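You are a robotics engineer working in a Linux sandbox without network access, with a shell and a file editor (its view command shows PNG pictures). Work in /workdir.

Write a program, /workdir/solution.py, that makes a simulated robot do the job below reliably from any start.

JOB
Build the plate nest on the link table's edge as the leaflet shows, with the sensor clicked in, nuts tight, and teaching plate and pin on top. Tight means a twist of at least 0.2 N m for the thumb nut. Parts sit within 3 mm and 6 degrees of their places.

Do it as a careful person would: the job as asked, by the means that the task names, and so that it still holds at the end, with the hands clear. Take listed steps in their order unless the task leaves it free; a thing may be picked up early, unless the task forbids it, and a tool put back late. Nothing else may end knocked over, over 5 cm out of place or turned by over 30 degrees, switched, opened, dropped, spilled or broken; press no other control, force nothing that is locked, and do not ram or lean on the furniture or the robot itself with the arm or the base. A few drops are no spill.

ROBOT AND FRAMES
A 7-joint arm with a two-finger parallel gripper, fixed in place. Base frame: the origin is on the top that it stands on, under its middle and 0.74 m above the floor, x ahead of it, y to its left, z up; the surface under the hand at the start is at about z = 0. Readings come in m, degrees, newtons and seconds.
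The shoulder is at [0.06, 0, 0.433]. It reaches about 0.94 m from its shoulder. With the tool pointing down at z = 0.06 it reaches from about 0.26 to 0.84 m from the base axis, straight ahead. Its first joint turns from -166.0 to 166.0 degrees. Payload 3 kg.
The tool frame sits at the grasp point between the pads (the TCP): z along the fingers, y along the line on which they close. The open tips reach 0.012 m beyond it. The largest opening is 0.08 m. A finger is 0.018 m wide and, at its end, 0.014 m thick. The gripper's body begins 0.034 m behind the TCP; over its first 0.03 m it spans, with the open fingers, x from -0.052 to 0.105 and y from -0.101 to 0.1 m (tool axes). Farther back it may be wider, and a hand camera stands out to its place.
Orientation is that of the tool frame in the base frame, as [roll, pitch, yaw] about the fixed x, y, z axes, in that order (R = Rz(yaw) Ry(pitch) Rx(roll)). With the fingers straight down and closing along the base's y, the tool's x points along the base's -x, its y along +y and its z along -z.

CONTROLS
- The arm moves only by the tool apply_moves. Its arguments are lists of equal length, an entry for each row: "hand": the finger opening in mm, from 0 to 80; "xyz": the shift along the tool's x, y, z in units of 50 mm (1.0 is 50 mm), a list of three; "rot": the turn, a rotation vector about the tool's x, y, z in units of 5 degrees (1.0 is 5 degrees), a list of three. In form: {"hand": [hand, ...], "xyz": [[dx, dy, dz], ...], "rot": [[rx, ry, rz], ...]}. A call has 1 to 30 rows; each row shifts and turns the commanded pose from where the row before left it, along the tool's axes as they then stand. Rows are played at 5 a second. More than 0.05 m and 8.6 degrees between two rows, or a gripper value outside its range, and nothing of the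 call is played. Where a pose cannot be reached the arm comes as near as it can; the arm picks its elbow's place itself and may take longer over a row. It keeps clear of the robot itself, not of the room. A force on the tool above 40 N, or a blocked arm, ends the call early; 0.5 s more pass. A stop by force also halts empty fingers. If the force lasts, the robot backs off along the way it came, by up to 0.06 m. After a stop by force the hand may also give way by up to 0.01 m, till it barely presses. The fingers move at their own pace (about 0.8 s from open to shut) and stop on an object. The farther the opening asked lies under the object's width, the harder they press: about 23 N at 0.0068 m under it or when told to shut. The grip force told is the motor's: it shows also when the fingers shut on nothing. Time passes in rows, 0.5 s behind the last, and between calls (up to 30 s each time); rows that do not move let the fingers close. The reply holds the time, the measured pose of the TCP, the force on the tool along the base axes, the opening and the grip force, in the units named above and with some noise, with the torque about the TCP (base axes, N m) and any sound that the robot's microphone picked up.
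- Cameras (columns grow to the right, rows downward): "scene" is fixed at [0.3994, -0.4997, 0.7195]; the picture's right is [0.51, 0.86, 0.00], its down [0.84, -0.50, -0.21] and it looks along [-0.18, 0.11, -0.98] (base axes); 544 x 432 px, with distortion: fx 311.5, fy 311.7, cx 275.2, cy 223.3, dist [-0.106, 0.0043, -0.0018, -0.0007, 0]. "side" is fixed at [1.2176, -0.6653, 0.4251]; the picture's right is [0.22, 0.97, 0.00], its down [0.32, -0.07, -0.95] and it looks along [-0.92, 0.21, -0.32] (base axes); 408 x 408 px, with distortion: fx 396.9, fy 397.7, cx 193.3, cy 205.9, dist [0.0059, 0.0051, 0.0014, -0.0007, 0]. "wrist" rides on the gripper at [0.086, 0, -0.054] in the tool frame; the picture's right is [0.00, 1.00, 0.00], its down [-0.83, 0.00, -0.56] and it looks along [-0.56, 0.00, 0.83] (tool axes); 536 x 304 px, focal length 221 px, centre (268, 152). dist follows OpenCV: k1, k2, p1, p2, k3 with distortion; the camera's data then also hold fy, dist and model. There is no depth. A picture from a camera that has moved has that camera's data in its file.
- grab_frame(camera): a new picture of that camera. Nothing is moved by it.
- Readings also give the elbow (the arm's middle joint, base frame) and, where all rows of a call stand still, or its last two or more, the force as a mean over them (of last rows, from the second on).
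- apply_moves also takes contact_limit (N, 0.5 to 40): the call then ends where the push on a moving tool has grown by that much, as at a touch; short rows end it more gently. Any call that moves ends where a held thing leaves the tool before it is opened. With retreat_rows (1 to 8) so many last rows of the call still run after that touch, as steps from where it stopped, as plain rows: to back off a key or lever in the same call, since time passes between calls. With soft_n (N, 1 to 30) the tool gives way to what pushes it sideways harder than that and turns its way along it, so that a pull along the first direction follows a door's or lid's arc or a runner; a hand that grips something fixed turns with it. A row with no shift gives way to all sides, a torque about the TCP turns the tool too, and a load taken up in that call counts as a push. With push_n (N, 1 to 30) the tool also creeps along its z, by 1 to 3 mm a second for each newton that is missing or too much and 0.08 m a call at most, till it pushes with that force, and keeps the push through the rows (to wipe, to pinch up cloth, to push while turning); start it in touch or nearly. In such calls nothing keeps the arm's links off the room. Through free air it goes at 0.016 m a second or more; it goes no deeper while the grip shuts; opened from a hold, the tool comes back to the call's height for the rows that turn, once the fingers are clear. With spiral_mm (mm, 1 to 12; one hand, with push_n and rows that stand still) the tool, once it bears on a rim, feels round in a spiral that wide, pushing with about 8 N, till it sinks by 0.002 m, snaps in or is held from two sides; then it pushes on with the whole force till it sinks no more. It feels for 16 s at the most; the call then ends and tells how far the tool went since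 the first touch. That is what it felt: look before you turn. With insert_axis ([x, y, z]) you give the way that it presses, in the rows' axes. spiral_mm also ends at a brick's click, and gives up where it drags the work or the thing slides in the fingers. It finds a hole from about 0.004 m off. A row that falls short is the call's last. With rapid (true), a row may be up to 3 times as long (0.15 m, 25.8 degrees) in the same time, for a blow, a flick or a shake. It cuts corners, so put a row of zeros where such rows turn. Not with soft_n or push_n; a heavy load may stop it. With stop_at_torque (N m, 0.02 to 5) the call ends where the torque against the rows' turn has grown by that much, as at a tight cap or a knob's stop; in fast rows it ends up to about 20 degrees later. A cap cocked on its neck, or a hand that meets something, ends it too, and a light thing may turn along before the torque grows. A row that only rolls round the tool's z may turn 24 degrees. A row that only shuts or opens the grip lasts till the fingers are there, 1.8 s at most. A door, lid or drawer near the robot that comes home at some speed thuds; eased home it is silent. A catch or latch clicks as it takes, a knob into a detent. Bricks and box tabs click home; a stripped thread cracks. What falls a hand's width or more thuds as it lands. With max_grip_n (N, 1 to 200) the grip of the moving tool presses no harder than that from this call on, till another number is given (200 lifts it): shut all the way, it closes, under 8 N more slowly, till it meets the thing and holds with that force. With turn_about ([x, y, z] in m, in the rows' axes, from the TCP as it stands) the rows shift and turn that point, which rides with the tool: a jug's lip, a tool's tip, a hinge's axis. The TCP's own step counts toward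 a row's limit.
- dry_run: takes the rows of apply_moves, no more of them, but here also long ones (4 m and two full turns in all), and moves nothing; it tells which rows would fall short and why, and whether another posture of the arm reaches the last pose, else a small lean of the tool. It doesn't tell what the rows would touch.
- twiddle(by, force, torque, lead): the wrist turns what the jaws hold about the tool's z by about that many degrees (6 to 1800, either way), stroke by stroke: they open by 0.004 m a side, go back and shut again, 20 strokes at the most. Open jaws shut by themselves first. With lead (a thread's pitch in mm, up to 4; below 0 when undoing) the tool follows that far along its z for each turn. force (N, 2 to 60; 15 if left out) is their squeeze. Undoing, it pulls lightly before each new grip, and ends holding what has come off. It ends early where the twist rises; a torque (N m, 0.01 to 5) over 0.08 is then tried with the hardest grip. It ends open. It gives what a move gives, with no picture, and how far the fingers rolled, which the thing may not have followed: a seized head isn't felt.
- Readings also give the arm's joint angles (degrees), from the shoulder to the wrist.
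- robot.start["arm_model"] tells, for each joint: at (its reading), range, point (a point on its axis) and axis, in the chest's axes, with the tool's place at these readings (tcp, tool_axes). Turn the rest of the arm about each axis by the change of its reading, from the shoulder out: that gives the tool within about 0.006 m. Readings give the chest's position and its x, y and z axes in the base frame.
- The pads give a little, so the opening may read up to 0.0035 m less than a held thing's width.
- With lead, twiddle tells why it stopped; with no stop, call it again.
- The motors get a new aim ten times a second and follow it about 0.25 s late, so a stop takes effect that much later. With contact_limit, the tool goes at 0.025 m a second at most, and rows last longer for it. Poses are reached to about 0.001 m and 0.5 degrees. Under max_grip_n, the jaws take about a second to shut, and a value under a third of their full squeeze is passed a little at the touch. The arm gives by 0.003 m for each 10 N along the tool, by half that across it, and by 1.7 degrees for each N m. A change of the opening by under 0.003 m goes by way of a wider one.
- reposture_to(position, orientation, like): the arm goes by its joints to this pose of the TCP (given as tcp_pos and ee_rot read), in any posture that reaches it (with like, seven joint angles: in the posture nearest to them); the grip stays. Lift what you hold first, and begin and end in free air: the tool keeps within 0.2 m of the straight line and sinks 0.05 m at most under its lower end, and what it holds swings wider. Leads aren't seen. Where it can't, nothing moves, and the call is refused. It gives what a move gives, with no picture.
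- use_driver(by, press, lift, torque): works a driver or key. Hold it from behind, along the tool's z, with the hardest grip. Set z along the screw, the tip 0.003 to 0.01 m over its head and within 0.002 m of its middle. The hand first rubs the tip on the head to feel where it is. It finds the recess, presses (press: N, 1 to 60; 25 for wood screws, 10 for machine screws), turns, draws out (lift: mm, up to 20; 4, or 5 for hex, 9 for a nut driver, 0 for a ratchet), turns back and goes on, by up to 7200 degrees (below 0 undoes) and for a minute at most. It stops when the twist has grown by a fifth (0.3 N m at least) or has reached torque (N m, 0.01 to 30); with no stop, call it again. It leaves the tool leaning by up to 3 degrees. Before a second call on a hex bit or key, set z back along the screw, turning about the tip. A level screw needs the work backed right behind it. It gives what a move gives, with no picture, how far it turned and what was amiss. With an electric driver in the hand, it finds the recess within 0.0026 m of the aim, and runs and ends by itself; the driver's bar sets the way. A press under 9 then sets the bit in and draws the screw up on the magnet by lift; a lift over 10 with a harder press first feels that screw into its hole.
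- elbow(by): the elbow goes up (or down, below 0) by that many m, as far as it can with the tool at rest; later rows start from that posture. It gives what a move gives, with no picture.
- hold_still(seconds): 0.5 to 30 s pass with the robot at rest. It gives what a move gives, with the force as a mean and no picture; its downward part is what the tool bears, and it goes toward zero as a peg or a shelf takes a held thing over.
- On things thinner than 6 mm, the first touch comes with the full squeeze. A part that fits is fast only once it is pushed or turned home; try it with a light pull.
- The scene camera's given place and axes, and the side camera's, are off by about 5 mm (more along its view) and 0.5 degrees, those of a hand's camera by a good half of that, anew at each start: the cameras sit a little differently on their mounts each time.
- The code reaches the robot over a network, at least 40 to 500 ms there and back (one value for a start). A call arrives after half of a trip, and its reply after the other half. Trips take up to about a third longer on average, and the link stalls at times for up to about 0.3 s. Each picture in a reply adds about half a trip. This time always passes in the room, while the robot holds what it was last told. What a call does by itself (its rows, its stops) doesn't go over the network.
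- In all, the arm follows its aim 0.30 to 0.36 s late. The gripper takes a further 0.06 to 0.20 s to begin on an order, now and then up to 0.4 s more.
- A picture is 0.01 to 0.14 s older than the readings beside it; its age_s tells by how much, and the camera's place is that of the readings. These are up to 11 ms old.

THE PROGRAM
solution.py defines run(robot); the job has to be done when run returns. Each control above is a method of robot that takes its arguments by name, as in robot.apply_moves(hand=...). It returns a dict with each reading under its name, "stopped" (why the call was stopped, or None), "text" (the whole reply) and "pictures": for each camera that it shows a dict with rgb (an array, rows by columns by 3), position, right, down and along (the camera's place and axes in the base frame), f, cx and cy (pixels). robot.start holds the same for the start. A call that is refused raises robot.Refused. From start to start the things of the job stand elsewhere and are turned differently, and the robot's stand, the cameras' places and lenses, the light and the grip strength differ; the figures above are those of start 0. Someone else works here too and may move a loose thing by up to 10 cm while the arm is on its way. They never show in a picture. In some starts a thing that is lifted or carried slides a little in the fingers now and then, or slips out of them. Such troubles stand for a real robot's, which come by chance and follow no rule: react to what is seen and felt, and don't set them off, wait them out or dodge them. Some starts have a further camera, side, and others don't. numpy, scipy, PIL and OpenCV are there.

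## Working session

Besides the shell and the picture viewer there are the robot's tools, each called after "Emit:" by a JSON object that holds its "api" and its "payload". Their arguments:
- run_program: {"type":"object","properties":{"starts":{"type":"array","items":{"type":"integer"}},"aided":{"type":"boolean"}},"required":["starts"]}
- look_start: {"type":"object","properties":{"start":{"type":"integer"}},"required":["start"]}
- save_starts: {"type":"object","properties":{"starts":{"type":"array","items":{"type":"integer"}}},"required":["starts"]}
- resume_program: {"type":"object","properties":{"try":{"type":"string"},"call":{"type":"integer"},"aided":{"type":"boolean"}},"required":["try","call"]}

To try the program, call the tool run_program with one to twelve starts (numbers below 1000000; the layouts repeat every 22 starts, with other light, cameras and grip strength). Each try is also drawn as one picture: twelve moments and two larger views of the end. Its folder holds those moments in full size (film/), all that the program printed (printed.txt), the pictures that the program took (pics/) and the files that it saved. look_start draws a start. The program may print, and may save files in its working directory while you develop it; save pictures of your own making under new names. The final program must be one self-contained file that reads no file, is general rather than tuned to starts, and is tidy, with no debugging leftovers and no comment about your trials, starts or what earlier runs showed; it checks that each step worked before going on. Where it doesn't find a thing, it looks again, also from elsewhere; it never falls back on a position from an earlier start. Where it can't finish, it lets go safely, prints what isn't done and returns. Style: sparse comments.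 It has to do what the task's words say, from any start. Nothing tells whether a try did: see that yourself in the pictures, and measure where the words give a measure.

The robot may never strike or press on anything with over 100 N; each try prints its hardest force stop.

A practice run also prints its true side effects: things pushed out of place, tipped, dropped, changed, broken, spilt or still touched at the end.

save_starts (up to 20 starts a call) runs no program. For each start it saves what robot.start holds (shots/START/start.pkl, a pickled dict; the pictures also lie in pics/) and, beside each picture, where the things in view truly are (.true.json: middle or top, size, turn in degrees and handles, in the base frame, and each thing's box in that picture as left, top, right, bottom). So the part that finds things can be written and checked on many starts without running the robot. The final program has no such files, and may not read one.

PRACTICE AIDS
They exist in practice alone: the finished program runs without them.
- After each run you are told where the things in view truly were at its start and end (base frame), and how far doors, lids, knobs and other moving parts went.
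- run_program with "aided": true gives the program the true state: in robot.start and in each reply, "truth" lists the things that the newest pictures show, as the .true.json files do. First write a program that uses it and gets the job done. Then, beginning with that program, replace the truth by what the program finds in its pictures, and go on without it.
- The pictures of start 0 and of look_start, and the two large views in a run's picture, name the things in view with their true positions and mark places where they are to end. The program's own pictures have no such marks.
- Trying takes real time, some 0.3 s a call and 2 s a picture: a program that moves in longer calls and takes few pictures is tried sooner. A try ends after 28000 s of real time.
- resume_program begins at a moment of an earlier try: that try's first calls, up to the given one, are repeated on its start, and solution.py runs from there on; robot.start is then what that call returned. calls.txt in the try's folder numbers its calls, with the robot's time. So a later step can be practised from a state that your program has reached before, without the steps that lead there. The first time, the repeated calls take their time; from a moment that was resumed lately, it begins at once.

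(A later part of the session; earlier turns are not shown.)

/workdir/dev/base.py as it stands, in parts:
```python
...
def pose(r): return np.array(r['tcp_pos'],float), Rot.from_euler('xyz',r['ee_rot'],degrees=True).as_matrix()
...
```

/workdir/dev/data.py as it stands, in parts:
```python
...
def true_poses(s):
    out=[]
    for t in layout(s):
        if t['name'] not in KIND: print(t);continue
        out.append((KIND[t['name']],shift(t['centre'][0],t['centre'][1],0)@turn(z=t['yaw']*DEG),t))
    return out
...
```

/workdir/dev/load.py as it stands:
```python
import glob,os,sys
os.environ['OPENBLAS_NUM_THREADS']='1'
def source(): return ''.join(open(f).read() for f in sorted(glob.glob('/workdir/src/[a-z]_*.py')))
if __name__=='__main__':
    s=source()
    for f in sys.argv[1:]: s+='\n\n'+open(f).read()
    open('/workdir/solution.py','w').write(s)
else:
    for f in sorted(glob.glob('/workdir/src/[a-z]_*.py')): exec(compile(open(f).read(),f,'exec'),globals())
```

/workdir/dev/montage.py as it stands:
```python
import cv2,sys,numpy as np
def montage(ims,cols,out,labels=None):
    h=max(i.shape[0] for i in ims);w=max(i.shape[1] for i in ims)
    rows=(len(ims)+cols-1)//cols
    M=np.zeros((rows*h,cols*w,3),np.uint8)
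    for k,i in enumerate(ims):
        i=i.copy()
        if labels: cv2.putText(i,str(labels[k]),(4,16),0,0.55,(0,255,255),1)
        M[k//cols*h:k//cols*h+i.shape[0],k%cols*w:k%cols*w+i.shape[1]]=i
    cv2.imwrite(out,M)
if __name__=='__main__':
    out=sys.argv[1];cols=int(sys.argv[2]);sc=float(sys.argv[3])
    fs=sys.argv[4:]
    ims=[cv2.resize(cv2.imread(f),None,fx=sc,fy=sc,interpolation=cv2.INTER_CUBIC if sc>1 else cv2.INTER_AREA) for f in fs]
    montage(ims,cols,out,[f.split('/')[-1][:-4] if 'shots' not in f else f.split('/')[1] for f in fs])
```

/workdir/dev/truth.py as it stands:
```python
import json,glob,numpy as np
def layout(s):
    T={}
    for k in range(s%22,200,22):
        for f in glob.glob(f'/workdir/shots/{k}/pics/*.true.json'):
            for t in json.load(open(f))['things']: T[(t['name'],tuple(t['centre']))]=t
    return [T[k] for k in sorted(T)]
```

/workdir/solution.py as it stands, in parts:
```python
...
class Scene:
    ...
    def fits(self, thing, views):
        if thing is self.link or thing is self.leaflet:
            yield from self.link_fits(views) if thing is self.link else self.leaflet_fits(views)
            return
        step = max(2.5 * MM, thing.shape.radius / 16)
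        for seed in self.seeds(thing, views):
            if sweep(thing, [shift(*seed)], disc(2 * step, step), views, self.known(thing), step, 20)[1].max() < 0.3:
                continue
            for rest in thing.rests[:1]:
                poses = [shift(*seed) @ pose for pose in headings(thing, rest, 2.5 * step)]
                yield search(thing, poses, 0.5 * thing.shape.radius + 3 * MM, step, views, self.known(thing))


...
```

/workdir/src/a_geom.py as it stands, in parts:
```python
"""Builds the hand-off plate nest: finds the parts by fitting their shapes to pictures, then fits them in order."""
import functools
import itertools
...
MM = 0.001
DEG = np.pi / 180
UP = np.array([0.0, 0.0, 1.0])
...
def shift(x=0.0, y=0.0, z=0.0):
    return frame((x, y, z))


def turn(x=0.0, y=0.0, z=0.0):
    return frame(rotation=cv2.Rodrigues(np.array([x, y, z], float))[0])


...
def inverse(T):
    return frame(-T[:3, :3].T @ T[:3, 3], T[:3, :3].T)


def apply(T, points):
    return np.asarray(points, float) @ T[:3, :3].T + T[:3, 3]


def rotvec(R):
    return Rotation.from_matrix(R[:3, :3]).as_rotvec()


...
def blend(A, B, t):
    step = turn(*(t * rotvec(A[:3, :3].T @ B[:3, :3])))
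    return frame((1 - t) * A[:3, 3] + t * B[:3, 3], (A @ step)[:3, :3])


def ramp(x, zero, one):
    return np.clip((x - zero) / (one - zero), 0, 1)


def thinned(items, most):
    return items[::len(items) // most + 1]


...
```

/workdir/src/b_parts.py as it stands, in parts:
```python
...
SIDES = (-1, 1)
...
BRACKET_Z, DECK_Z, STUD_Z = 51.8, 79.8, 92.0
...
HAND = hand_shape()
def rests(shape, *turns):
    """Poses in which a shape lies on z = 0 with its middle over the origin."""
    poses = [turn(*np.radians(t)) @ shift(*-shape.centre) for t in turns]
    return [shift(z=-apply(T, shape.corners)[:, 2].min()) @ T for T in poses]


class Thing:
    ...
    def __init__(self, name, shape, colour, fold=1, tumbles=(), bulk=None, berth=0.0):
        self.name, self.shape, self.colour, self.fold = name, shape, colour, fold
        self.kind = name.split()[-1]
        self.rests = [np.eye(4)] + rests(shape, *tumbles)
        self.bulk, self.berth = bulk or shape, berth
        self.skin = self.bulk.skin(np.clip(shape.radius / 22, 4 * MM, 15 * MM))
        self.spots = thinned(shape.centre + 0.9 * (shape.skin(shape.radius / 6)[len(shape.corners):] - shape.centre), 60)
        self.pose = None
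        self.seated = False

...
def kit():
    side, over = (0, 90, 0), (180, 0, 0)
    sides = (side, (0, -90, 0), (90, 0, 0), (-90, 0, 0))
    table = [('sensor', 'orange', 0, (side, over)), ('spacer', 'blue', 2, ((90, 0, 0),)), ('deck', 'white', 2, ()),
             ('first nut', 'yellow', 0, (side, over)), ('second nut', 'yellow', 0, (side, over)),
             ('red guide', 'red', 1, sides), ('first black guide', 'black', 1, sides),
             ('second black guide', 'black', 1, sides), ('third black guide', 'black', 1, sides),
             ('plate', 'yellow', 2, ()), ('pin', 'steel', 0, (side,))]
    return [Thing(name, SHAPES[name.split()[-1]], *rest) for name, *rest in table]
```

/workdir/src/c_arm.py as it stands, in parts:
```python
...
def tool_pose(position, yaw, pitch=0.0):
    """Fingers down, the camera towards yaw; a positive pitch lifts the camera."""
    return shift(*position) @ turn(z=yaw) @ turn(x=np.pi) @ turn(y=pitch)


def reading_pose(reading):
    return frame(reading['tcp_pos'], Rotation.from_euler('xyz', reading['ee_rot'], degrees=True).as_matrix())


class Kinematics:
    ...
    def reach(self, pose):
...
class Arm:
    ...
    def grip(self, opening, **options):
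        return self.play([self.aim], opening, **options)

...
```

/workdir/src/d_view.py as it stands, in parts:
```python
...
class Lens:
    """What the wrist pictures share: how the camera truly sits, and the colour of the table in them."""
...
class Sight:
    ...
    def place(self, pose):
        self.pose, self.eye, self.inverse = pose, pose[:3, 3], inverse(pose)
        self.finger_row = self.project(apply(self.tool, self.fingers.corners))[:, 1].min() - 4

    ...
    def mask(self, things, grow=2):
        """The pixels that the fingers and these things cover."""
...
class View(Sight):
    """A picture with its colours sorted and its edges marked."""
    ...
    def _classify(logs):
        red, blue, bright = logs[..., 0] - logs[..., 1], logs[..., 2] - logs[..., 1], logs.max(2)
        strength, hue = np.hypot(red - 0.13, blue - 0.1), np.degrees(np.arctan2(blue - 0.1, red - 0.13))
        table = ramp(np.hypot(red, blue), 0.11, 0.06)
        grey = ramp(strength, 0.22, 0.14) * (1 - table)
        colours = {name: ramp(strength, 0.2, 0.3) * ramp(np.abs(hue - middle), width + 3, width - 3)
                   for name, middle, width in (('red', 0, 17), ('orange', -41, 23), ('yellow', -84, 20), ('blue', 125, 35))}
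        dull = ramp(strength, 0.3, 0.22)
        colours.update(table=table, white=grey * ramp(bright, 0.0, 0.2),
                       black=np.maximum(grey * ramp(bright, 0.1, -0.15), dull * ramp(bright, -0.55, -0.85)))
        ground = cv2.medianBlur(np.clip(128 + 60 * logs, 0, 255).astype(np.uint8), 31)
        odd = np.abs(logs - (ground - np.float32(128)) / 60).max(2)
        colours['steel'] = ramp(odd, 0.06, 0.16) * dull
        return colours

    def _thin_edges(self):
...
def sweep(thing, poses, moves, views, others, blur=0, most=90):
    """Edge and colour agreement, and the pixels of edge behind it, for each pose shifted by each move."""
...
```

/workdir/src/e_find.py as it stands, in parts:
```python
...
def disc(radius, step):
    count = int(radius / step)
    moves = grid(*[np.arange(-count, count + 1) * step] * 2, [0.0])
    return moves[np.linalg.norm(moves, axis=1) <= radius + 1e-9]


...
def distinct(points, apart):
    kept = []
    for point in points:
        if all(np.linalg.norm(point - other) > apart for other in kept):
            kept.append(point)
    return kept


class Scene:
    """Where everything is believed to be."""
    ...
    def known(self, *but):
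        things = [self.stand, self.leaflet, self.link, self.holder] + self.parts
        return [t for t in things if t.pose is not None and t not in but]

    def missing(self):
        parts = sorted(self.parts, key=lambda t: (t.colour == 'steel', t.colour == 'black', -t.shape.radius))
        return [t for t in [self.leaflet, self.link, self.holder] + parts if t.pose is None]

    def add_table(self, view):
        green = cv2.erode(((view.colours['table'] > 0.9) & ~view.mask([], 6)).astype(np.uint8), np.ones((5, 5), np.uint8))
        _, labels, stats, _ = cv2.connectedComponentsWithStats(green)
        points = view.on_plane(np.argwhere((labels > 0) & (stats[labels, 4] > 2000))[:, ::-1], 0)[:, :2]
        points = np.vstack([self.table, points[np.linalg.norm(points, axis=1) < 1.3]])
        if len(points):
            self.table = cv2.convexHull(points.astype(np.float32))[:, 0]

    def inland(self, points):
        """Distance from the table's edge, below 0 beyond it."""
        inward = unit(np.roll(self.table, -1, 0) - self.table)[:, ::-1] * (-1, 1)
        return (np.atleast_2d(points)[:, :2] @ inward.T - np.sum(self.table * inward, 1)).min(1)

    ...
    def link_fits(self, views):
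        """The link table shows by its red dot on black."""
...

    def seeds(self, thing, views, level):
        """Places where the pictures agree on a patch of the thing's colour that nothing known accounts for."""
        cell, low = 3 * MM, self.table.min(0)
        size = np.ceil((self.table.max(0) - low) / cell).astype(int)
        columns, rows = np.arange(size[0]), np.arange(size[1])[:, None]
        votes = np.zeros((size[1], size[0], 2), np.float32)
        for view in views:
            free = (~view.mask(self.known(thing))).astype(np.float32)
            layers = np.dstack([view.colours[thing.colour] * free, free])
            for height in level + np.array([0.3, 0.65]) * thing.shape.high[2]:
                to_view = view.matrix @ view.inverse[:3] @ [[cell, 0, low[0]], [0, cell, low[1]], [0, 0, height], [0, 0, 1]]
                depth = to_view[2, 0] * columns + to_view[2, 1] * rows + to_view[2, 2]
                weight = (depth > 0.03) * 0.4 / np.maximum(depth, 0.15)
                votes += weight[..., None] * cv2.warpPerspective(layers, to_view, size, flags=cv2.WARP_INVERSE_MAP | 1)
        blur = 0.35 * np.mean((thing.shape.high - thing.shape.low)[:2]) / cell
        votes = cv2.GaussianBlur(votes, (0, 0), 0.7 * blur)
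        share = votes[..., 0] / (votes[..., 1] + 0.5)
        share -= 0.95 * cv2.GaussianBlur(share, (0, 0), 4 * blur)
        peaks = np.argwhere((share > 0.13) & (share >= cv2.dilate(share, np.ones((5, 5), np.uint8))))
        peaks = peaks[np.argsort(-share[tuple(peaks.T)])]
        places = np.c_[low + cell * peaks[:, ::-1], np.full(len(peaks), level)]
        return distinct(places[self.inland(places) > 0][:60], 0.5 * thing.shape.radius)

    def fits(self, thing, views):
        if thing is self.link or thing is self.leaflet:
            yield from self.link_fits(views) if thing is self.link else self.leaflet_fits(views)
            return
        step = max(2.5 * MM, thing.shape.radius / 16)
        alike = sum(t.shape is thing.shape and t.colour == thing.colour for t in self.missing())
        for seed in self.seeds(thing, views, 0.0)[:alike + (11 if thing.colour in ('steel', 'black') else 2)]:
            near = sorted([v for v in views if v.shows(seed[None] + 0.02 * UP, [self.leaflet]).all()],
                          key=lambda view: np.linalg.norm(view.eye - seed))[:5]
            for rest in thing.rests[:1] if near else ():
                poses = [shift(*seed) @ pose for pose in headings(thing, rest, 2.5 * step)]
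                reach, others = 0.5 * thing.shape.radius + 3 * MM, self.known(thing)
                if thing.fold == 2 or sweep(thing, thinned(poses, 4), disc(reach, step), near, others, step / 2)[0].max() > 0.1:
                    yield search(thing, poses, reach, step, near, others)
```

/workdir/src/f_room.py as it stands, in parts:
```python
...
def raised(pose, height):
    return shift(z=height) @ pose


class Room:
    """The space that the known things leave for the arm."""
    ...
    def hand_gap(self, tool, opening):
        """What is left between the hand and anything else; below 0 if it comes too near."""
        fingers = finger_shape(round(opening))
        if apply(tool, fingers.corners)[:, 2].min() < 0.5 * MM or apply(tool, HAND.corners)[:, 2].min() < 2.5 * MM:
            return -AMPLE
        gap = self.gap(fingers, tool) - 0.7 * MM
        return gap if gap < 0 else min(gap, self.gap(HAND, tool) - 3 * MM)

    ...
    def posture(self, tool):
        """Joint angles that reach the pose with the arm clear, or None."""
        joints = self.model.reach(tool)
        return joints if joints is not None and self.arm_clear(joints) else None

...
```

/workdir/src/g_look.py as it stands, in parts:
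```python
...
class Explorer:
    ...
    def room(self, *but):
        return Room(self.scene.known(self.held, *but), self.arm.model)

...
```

```bash
cd /workdir && python3 - <<'E'
s=open('src/e_find.py').read()
a=s.index("    def seeds(");
s=s[:a]+'''    def patches(self, views, colour, heights, width, others):
        """Places where the pictures agree on a patch of colour that nothing known accounts for, the best first."""
        cell, low = 3 * MM, self.table.min(0)
        size = np.ceil((self.table.max(0) - low) / cell).astype(int)
        columns, rows = np.arange(size[0], dtype=np.float32), np.arange(size[1], dtype=np.float32)[:, None]
        votes = np.zeros((size[1], size[0], 2), np.float32)
        for view in views:
            free = (~view.mask(others)).astype(np.float32)
            layers = np.dstack([view.colours[colour] * free, free])
            for height in heights:
                to_view = view.matrix @ view.inverse[:3] @ [[cell, 0, low[0]], [0, cell, low[1]], [0, 0, height], [0, 0, 1]]
                depth = float(to_view[2, 0]) * columns + float(to_view[2, 1]) * rows + float(to_view[2, 2])
                weight = (depth > 0.03) * (0.8 / len(heights) / np.maximum(depth, 0.15))
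                votes += weight[..., None] * cv2.warpPerspective(layers, to_view, size, flags=cv2.WARP_INVERSE_MAP | 1)
        votes = cv2.GaussianBlur(votes, (0, 0), 0.25 * width / cell)
        share = votes[..., 0] / (votes[..., 1] + 1)
        share -= 0.95 * cv2.GaussianBlur(share, (0, 0), 1.4 * width / cell)
        peaks = np.argwhere((share > 0.1) & (share >= cv2.dilate(share, np.ones((5, 5), np.uint8))))
        peaks = peaks[np.argsort(-share[tuple(peaks.T)])]
        places = np.c_[low + cell * peaks[:, ::-1], np.zeros(len(peaks))]
        return distinct(places[self.inland(places) > 0][:60], 0.5 * width)

    def seeds(self, thing, views):
        size, others = thing.shape.high - thing.shape.low, self.known(thing)
        seeds = self.patches(views, thing.colour, np.array([0.3, 0.65]) * size[2], size[:2].mean(), others)
        if thing.colour == 'steel':
            return distinct(self.patches(views, 'glint', size[2:], 8 * MM, others)[:8] + seeds[:10], 5 * MM)
        return seeds[:12 if thing.colour == 'black' else 4]

'''+s[s.index("    def fits(self"):]
s=s.replace("""        alike = sum(t.shape is thing.shape and t.colour == thing.colour for t in self.missing())
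        for seed in self.seeds(thing, views, 0.0)[:alike + (11 if thing.colour in ('steel', 'black') else 2)]:""","        for seed in self.seeds(thing, views):")
open('src/e_find.py','w').write(s)
s=open('src/d_view.py').read()
s=s.replace("""        return colours
""","""        glint = cv2.morphologyEx(logs.mean(2), cv2.MORPH_TOPHAT, np.ones((5, 5), np.uint8))
        colours['glint'] = cv2.dilate(ramp(glint, 0.06, 0.2) * dull, np.ones((5, 5), np.uint8))
        return colours
""")
open('src/d_view.py','w').write(s)
E
python3 dev/t3.py 010_start7:17 010_start9:22 010_start17:21 010_start0:15| grep "start\|pin"; export ONLY="";(python3 dev/t2.py 1 3 4 5 6 7 > /tmp/o1 &  python3 dev/t2.py 8 9 11 13 14 17 > /tmp/o2; wait); cat /tmp/o1 /tmp/o2 | grep "start\|pin\|third\|second n\|none"
```

```text
010_start7 7 
  pin                 e0.25 c0.70 px 562 err   0.7   13 | e0.08 c0.77 px 121 err 495.0   12 9 2.0s
010_start9 10 
  pin                 e0.36 c0.83 px 731 err   1.1   96 | e0.13 c0.56 px 160 err 629.9   98 8 2.3s
010_start17 9 
  pin                 e0.24 c0.71 px 408 err   2.3   29 | e0.03 c0.86 px 399 err 222.4   24 2 1.3s
010_start0 7 
  pin                 e0.43 c0.86 px 680 err   0.4  104 | e0.09 c0.89 px 164 err 538.6  104 9 1.9s
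start 1 2.8
   parts holder none
start 8 2.9
   parts holder noneTraceback (most recent call last):
  File "/workdir/dev/t2.py", line 28, in <module>
    calibrate(lens,[sc.link,sc.holder,by['deck'],th],V,sc.known(),(2,1.5,1,.7,.7));print('   mount',(lens.mount[:3]/MM).round(1),(lens.mount[3:]/DEG).round(2))
    ~~~~~~~~~^^^^^^^^^^^^^^^^^^^^^^^^^^^^^^^^^^^^^^^^^^^^^^^^^^^^^^^^^^^^^^^^^^^^^
  File "/workdir/src/d_view.py", line 252, in calibrate
    matrix, vector = equations(view, thing.shape, thing.pose, shift(*thing.centre),
                                                                     ^^^^^^^^^^^^
  File "/workdir/src/b_parts.py", line 112, in centre
    return apply(self.pose, self.shape.centre)
  File "/workdir/src/a_geom.py", line 46, in apply
    return np.asarray(points, float) @ T[:3, :3].T + T[:3, 3]
                                       ~^^^^^^^^
TypeError: 'NoneType' object is not subscriptable
Traceback (most recent call last):
  File "/workdir/dev/t2.py", line 28, in <module>
    calibrate(lens,[sc.link,sc.holder,by['deck'],th],V,sc.known(),(2,1.5,1,.7,.7));print('   mount',(lens.mount[:3]/MM).round(1),(lens.mount[3:]/DEG).round(2))
    ~~~~~~~~~^^^^^^^^^^^^^^^^^^^^^^^^^^^^^^^^^^^^^^^^^^^^^^^^^^^^^^^^^^^^^^^^^^^^^
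  File "/workdir/src/d_view.py", line 252, in calibrate
    matrix, vector = equations(view, thing.shape, thing.pose, shift(*thing.centre),
                                                                     ^^^^^^^^^^^^
  File "/workdir/src/b_parts.py", line 112, in centre
    return apply(self.pose, self.shape.centre)
  File "/workdir/src/a_geom.py", line 46, in apply
    return np.asarray(points, float) @ T[:3, :3].T + T[:3, 3]
                                       ~^^^^^^^^
TypeError: 'NoneType' object is not subscriptable
```

```bash
cd /workdir && sed -i 's/if thing.fold == 2 or sweep/if len(poses) > 30 or sweep/; s/if len(poses) > 30 or sweep/if thing.shape.radius > 0.04 or sweep/' src/e_find.py;  export ONLY="";(python3 dev/t2.py 1 3 4 5 6 7 > /tmp/o1 &  python3 dev/t2.py 8 9 11 13 14 17 > /tmp/o2; wait); cat /tmp/o1 /tmp/o2 | grep "start\|pin\|third\|second n\|none"
```

```text
start 1 2.6
  second nut          e0.51 c0.97 px 252 err   2.6    3 |  1 0.3s
  third black guide   e0.35 c0.88 px 466 err   1.3    3 | e0.11 c0.81 px  44 err 463.8   58 6 2.1s
  pin                 e0.39 c0.92 px 292 err   2.6    8 | e0.31 c0.79 px  35 err 597.0   11 9 1.5s
start 3 2.6
  second nut          e0.58 c0.68 px 334 err   1.2   10 |  1 0.3s
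  third black guide   e0.34 c0.82 px 308 err   2.7    2 | e0.13 c0.90 px 131 err 352.9    1 5 2.6s
  pin                 e0.37 c0.92 px 409 err   2.4   74 | e0.12 c0.73 px  33 err 225.5   73 9 1.4s
start 4 2.3
  second nut          e0.58 c0.97 px 243 err   1.2   87 |  1 0.3s
  third black guide   e0.40 c0.93 px 483 err   1.1    2 |  2 2.2s
  pin                 e0.23 c0.80 px 250 err   1.5    2 | e0.13 c0.68 px 271 err 208.3    1 6 1.2s
start 5 2.4
   red guide none
  second nut          e0.55 c0.97 px 247 err   1.2   56 |  1 0.3s
  third black guide   e0.15 c0.82 px  59 err 829.8  176 | e0.15 c0.82 px  59 err 829.8  176 3 2.2s
  pin                 e0.36 c0.86 px 280 err   1.3  157 | e0.17 c0.90 px 393 err 133.5  157 8 1.4s
start 6 2.5
   red guide none
  second nut          e0.30 c0.66 px 250 err   3.8   48 |  1 0.2s
  third black guide   e0.26 c0.95 px 494 err   4.2    1 | e0.12 c0.88 px  59 err 173.7   79 3 1.8s
  pin                 e0.17 c0.79 px 434 err   4.6   28 | e0.05 c0.79 px 120 err 365.8   30 10 1.4s
start 7 2.5
  second nut          e0.52 c0.78 px 443 err   1.4  126 |  1 0.3s
  third black guide   e0.34 c0.90 px 475 err   1.7    1 |  3 1.5s
  pin                 e0.24 c0.88 px 431 err   1.0   13 | e0.11 c0.92 px  99 err 379.5   12 6 1.1s
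start 8 2.7
  second nut          e0.57 c0.76 px 415 err   1.0   11 |  1 0.4s
  third black guide   e0.40 c0.92 px 861 err   1.2    1 | e0.13 c0.83 px  73 err 773.3  142 3 1.8s
  pin                 e0.20 c0.66 px 170 err   2.0  167 | e0.13 c0.54 px 109 err 1182.4  166 9 1.6s
start 9 2.6
   red guide none
  second nut          e0.53 c0.77 px 461 err   0.8   57 |  1 0.4s
  third black guide   e0.39 c0.90 px 852 err   1.0    2 |  1 2.0s
  pin                 e0.42 c0.96 px 503 err   0.5  102 | e0.02 c0.84 px 141 err 341.1   98 8 1.6s
start 11 2.0
  second nut          e0.41 c0.93 px  91 err   1.2  101 |  1 0.2s
  third black guide   e0.47 c0.94 px 383 err   1.4    0 |  4 3.0s
  pin                 e0.11 c0.78 px 144 err 246.8  170 | e0.11 c0.78 px 144 err 246.8  170 10 1.4s
start 13 2.4
  second nut          e0.56 c0.66 px 239 err   1.2   12 |  1 0.4s
  third black guide   e0.40 c0.92 px 462 err   1.1    1 |  1 1.6s
  pin                 e0.38 c0.93 px 269 err   1.3  108 | e0.16 c0.75 px 164 err 345.5  108 11 1.7s
start 14 2.7
  second nut          e0.49 c0.95 px 328 err   1.1  166 |  1 0.4s
  third black guide   e0.10 c0.96 px 496 err   3.2   23 | e0.07 c0.77 px  97 err 213.7   14 3 2.1s
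  pin                 e0.47 c0.94 px 290 err   1.1   50 | e0.14 c0.65 px 186 err 130.4   52 9 1.4s
start 17 2.2
  second nut          e0.20 c0.91 px  64 err 161.5   50 | e0.20 c0.91 px  64 err 161.5   50 1 0.3s
  third black guide   e0.42 c0.93 px 329 err   1.8    0 |  1 1.0s
  pin                 e0.30 c0.80 px 186 err   0.4   24 | e0.09 c0.70 px  81 err 1011.7   24 13 1.4s
```

```bash
cd /workdir && python3 - <<'E'
s=open('src/e_find.py').read()
s=s.replace("if thing.shape.radius > 0.04 or sweep(thing, thinned(poses, 4), disc(reach, step), near, others, step / 2)[0].max() > 0.1:",
"if thing.colour not in ('black', 'steel') or sweep(\n                        thing, poses[::5], disc(reach, step), near, others, step / 2)[0].max() > 0.1:")
open('src/e_find.py','w').write(s)
s=open('src/b_parts.py').read()
s=s.replace("('spacer', 'blue', 2, ((90, 0, 0),))","('spacer', 'blue', 2, ())").replace("        self.pose = None\n","        self.pose = self.grip = None\n")
open('src/b_parts.py','w').write(s)
E
cat > src/h_plan.py <<'E'


# ---------------------------------------------------------------- planning grasps

PAD, PAD_MIDDLE = 8.7 * MM, 3 * MM
ALL_ROUND = range(0, 360, 15)
Hold = collections.namedtuple('Hold', 'width height floor headings asides entry')
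HOLDS = {  # in mm: where the pads take a part, what they must stay above, and how deep it goes into its place
    'sensor': Hold(15.8, 27, 8, ALL_ROUND, (0, 3, 6), 8),
    'spacer': Hold(43.6, 10, 0, (0, 180), (0, 10, 20, 30), STUD_Z - BRACKET_Z),
    'deck': Hold(49.8, 5, 0, (0, 180), (0, 10, 20), STUD_Z - DECK_Z + 10),
    'nut': Hold(25.8, 11, 0, ALL_ROUND, (0, 3, 6), STUD_Z - DECK_Z),
    'guide': Hold(21.8, 24, 12, (0, 90, 180, 270), (0, 4, 8, 11), 12),
    'plate': Hold(28.0, 20, 7.2, ALL_ROUND, (0, 3, 6), 10.2),
    'pin': Hold(16.0, 29, 18, ALL_ROUND, (0, 3, 6), 18),
}
HOVER = 65 * MM


def backed(tool, way):
    return tool @ shift(z=-way)


def upright(pose):
    return pose[2, 2] > 0.9


def lean(tool):
    return np.degrees(np.arccos(np.clip(-tool[2, 2], -1, 1)))


def crowding(gap):
    return 4 * np.exp(-gap / (2.5 * MM))


class Grasp:
    """A way to take a part where it lies."""

    def __init__(self, part, pose, heading, yaw, pitch, aside):
        hold = HOLDS[part.kind]
        floor = apply(pose, part.shape.corners)[:, 2].min() + hold.floor * MM * upright(pose)
        middle = apply(pose, (0, 0, hold.height * MM)) + aside * MM * np.array([np.cos(yaw), np.sin(yaw), 0])
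        middle[2] = max(middle[2], floor + PAD * (abs(np.sin(pitch * DEG)) + np.cos(pitch * DEG)) + 1.8 * MM)
        self.tool = backed(tool_pose(middle, yaw, pitch * DEG), PAD_MIDDLE)
        self.shape, self.grip, self.width = part.shape, inverse(self.tool) @ pose, hold.width
        self.family = (heading if part.fold or not upright(pose) else 0, pitch, aside)
        self.cost = 0.04 * abs(pitch) + 0.003 * max(abs(pitch) - 20, 0) ** 2 + 1.5 * abs(aside) / hold.asides[-1]
        self.opening = self.exit = self.joints = None

    @classmethod
    def all(cls, part, pose):
        hold, found = HOLDS[part.kind], []
        pitches = (-30, -20, -10, 0, 10, 20, 30, 37, 44) if upright(pose) else (-35, -30, -20, 0, 15, 30, 45, 57)
        for heading in hold.headings:
            across = (pose @ turn(z=heading * DEG))[:3, 1]
            if abs(across[2]) < 0.12:
                found += [cls(part, pose, heading, np.arctan2(-across[0], across[1]), pitch, aside)
                          for pitch in pitches for aside in {side * a for a in hold.asides for side in SIDES}]
        return sorted(found, key=lambda grasp: grasp.cost)


class Planner:
    """Chooses how to take one part and where to put it."""

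    def __init__(self, scene, model, part):
        self.scene, self.model, self.part = scene, model, part
        self.room = Room(scene.known(part), model)

    def taking(self, grasp, pose):
        """The cost of getting the fingers round the part and the part out of its place."""
        if self.room.hand_gap(grasp.tool, grasp.width + 5) < 0 or HAND.depth(apply(grasp.grip, self.part.skin)).min() < 3 * MM:
            return np.inf
        grasp.joints = self.room.posture(grasp.tool)
        hover = backed(grasp.tool, HOVER)
        if grasp.joints is None or self.room.hand_gap(hover, grasp.width + 14) < 5 * MM or self.room.posture(hover) is None:
            return np.inf
        options = []
        for spare in (14, 9, 5):
            gap = min(self.room.hand_gap(backed(grasp.tool, way * MM), grasp.width + spare) for way in (0, 12, 25, 42))
            if gap > 0:
                options.append((crowding(gap) + crowding(spare * MM / 2), grasp.width + spare))
        grasp.exit = self.way_out(grasp) if options else None
        if grasp.exit is None:
            return np.inf
        cost, grasp.opening = min(options)
        return cost + 20 * np.linalg.norm(grasp.exit) + 0.03 * max(45 - grasp.joints[3] / DEG, 0) ** 1.5

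    def way_out(self, grasp):
        """The sideways move, if any is needed, after which the part can rise."""
        def gaps(tool):
            return np.array([self.room.gap(grasp.shape, tool @ grasp.grip), self.room.hand_gap(tool, grasp.width)])

        tool = raised(grasp.tool, 2 * MM)
        least = np.minimum(gaps(tool) - 0.5 * MM, (2.5 * MM, 1.5 * MM))
        ways = [way * MM * turn(z=a * DEG)[:3, 0] for way in (6, 12, 20, 32, 48) for a in range(0, 360, 30)]
        for way in [np.zeros(3)] + ways:
            out = shift(*way) @ tool
            path = [raised(out, h * MM) for h in (30, 40, 20, 10, 50, 70)] + [blend(tool, out, t) for t in (1, 0.6, 0.3)]
            if all(np.all(gaps(pose) > least) for pose in path) and self.room.posture(raised(out, 0.07)) is not None:
                return way
        return None

    def turns(self, goal):
        count = self.part.fold or 18
        return [goal @ turn(z=2 * np.pi * i / count) for i in range(count)]

    def leaving(self, hold, goal, seat):
        """The cost of bringing a held part down onto the goal and letting it go."""
        tool = goal @ inverse(hold.grip)
        screwed = seat and self.part.kind == 'nut'
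        if lean(tool) > (2.5 if screwed else 33 if seat else 62) or self.room.hand_gap(tool, hold.width + 7) < -0.5 * MM:
            return np.inf
        if screwed and np.linalg.norm(hold.grip[:2, 3]) > 2 * MM:
            return np.inf
        above = raised(tool, HOLDS[self.part.kind].entry * MM * seat + 0.035)
        gap = min(self.room.hand_gap(pose, hold.width + 7) for pose in (
            raised(tool, 6 * MM), blend(tool, above, 0.5), above, backed(raised(tool, 3 * MM), 0.03)))
        joints = self.room.posture(tool) if gap > 0 else None
        if joints is None or self.room.posture(above) is None:
            return np.inf
        roll = abs(joints[6] / DEG + 45)
        return crowding(gap) + (0.06 if seat else 0.02) * lean(tool) + (0.02 if screwed else 0.002) * roll + 0.05 * max(roll - 140, 0)

    def best_leaving(self, hold, goals, seat):
        return min(((self.leaving(hold, goal, seat), goal) for goal in goals), key=lambda pair: pair[0], default=(np.inf, None))

    def best(self, pose, goals, seat, limit=12.0):
        """The cheapest grasp of the part in this pose that leads to one of the goals: cost, grasp and goal."""
        best, leavings = (limit, None, None), {}
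        for grasp in Grasp.all(self.part, pose):
            if grasp.cost + 0.4 >= best[0]:
                break
            if grasp.family in leavings and grasp.cost + leavings[grasp.family][0] + 0.3 >= best[0]:
                continue
            cost = grasp.cost + self.taking(grasp, pose)
            if cost < best[0]:
                if grasp.family not in leavings:
                    leavings[grasp.family] = self.best_leaving(grasp, goals, seat)
                if cost + leavings[grasp.family][0] < best[0]:
                    best = cost + leavings[grasp.family][0], grasp, leavings[grasp.family][1]
        return best

    def spots(self, near):
        """Free places on the table within easy reach."""
        shoulder = self.model.shoulder * (1, 1, 0)
        places = disc(0.7, 0.02) + shoulder
        radius = np.linalg.norm(places - shoulder, axis=1)
        size = np.abs(np.r_[self.part.shape.low[:2], self.part.shape.high[:2]]).max()
        free = self.scene.inland(places) - 0.015
        for thing in self.room.things:
            for height in (0.005, 0.04, 0.085):
                gap = thing.bulk.depth(apply(inverse(thing.pose), places + height * UP)) - 3 * thing.berth
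                free = np.minimum(free, gap)
        cost = (25 * np.maximum(0.075 - free + size, 0) + 2 * np.linalg.norm(places - near, axis=1)
                + 8 * np.maximum(np.abs(radius - 0.52) - 0.13, 0))
        good = (free > size + 0.015) & (radius > 0.3)
        return distinct(places[good][np.argsort(cost[good])][:150], 0.06)[:4]

    def stopovers(self, near, rest):
        """Poses in which the part can be set down for a new grasp."""
        count = 1 if upright(rest) and not self.part.fold else 12 // max(self.part.fold, 1)
        return [shift(*spot) @ turn(z=2 * np.pi * i / 12) @ rest for spot in self.spots(near) for i in range(count)]

    def plan(self, pose, seat):
        """The next grasp and where it leads, and whether that is the seat."""
        cost, grasp, goal = self.best(pose, self.turns(seat), True)
        if cost < 7:
            return grasp, goal, True, cost
        for stop in self.stopovers(pose[:3, 3], np.eye(4)):
            if self.best(stop, self.turns(seat), True, 4.0)[1]:
                via = self.best(pose, self.turns(stop), False, cost - 2.5 if grasp else 16.0)
                if via[1]:
                    return via[1], via[2], False, via[0]
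        return (grasp, goal, True, cost) if grasp else None
E
sed -i 's/^import functools/import collections\nimport functools/' src/a_geom.py
cat > dev/t4.py <<'E'
import sys,time;sys.path.insert(0,'dev')
from data import *
S={}
def note(*a):pass
def scene_of(s):
    st=pickle.load(open(f'shots/{s}/start.pkl','rb'));sc=Scene()
    top=View(st['pictures']['scene'],Lens(),reading_pose(st),80,True);sc.add_table(top)
    TP=true_poses(s);todo=list(sc.parts)+[sc.holder,sc.leaflet]
    for k,T,t in TP:
        th=[p for p in todo if p.kind==k][0];todo.remove(th);th.pose=T
        if t['tilt']: th.pose=shift(*t['centre'][:2],0)@turn(z=t['yaw']*DEG)@th.rests[1]
    return sc,Kinematics(st),top
if __name__=='__main__':
  for s in map(int,sys.argv[1:]):
    sc,K,top=scene_of(s)
    f=max(sc.link_fits([top]),key=lambda f:f.score,default=None)
    print(s,f,sc.missing(),sc.leaflet.pose is not None and np.degrees(rotvec(sc.leaflet.pose)[2]).round(), f and np.degrees(rotvec(f.pose)[2]).round())
E
python3 dev/t4.py $(seq 0 21)
```

```text
0 e0.59 c0.65 px797 at [ 0.3058 -0.3504 -0.    ] [leaflet, link table, parts holder] False 0.0
1 e0.59 c0.65 px716 at [ 0.2479  0.3903 -0.    ] [link table, parts holder] 43.0 45.0
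2 None [link table] 142.0 None
3 e0.52 c0.19 px636 at [ 0.2971  0.4563 -0.    ] [link table, parts holder] 94.0 91.0Traceback (most recent call last):
  File "/workdir/dev/t4.py", line 15, in <module>
    sc,K,top=scene_of(s)
             ~~~~~~~~^^^
  File "/workdir/dev/t4.py", line 10, in scene_of
    th=[p for p in todo if p.kind==k][0];todo.remove(th);th.pose=T
       ~~~~~~~~~~~~~~~~~~~~~~~~~~~~~~^^^
IndexError: list index out of range
```

```bash
cd /workdir; ls -la . src dev runs | head -100; wc -l src/*.py
```

```text
.:
total 92
drwxr-xr-x  9 agent agent  4096 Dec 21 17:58 .
drwxr-xr-x 22 root  root   4096 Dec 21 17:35 ..
drwxr-xr-x  2 agent agent  4096 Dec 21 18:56 dev
drwxr-xr-x  2 agent agent  4096 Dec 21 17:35 pics
drwxr-xr-x 24 agent agent  4096 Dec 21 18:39 runs
drwxr-xr-x 42 agent agent  4096 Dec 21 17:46 shots
-rw-r--r--  1 agent agent 56498 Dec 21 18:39 solution.py
drwxr-xr-x  2 agent agent  4096 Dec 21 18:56 src
drwxr-xr-x  3 agent agent  4096 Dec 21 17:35 start0
drwxr-xr-x  2 agent agent  4096 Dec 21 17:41 view

dev:
total 84
drwxr-xr-x 2 agent agent 4096 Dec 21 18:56 .
drwxr-xr-x 9 agent agent 4096 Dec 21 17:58 ..
-rw-r--r-- 1 agent agent 3969 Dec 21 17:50 base.py
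-rw-r--r-- 1 agent agent  200 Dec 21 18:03 cam0.npy
-rw-r--r-- 1 agent agent 1270 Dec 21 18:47 data.py
-rw-r--r-- 1 agent agent  734 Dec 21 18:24 draw.py
-rw-r--r-- 1 agent agent 1240 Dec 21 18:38 fake.py
-rw-r--r-- 1 agent agent  409 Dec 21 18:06 load.py
-rw-r--r-- 1 agent agent 7548 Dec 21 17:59 measure.py
-rw-r--r-- 1 agent agent  766 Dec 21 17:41 montage.py
-rw-r--r-- 1 agent agent 1062 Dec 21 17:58 ortho.py
-rw-r--r-- 1 agent agent 1018 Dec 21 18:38 rec.py
-rw-r--r-- 1 agent agent 1076 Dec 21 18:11 survey.py
-rw-r--r-- 1 agent agent  754 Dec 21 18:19 t1.py
-rw-r--r-- 1 agent agent 1718 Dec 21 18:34 t2.py
-rw-r--r-- 1 agent agent 1353 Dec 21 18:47 t3.py
-rw-r--r-- 1 agent agent  832 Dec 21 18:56 t4.py
-rw-r--r-- 1 agent agent  278 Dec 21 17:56 truth.py
-rw-r--r-- 1 agent agent 1229 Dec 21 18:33 x_settle.py
-rw-r--r-- 1 agent agent  165 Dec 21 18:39 x_survey.py

runs:
total 96
drwxr-xr-x 24 agent agent 4096 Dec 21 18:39 .
drwxr-xr-x  9 agent agent 4096 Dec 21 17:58 ..
drwxr-xr-x  3 agent agent 4096 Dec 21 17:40 002_start1
drwxr-xr-x  4 agent agent 4096 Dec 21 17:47 004_start2
drwxr-xr-x  4 agent agent 4096 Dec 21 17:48 005_start2
drwxr-xr-x  4 agent agent 4096 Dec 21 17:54 006_start0
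drwxr-xr-x  4 agent agent 4096 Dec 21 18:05 007_start0
drwxr-xr-x  4 agent agent 4096 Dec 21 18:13 008_start1
drwxr-xr-x  4 agent agent 4096 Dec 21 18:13 008_start11
drwxr-xr-x  4 agent agent 4096 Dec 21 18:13 008_start13
drwxr-xr-x  4 agent agent 4096 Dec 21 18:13 008_start14
drwxr-xr-x  4 agent agent 4096 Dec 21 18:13 008_start17
drwxr-xr-x  4 agent agent 4096 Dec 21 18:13 008_start3
drwxr-xr-x  4 agent agent 4096 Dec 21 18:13 008_start4
drwxr-xr-x  4 agent agent 4096 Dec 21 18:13 008_start5
drwxr-xr-x  4 agent agent 4096 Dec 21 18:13 008_start6
drwxr-xr-x  4 agent agent 4096 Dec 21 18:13 008_start7
drwxr-xr-x  4 agent agent 4096 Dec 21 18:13 008_start8
drwxr-xr-x  4 agent agent 4096 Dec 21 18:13 008_start9
drwxr-xr-x  4 agent agent 4096 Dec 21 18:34 009_start0
drwxr-xr-x  4 agent agent 4096 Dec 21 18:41 010_start0
drwxr-xr-x  4 agent agent 4096 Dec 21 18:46 010_start17
drwxr-xr-x  4 agent agent 4096 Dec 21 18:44 010_start7
drwxr-xr-x  4 agent agent 4096 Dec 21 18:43 010_start9

src:
total 92
drwxr-xr-x 2 agent agent  4096 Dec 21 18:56 .
drwxr-xr-x 9 agent agent  4096 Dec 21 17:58 ..
-rw-r--r-- 1 agent agent  7912 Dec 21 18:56 a_geom.py
-rw-r--r-- 1 agent agent  5655 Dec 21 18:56 b_parts.py
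-rw-r--r-- 1 agent agent  5718 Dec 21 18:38 c_arm.py
-rw-r--r-- 1 agent agent 14354 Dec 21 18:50 d_view.py
-rw-r--r-- 1 agent agent  9716 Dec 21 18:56 e_find.py
-rw-r--r-- 1 agent agent  5153 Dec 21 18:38 f_room.py
-rw-r--r-- 1 agent agent  8543 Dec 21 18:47 g_look.py
-rw-r--r-- 1 agent agent  8802 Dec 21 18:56 h_plan.py
  204 src/a_geom.py
  123 src/b_parts.py
  120 src/c_arm.py
  261 src/d_view.py
  176 src/e_find.py
   98 src/f_room.py
  175 src/g_look.py
  174 src/h_plan.py
 1331 total
```

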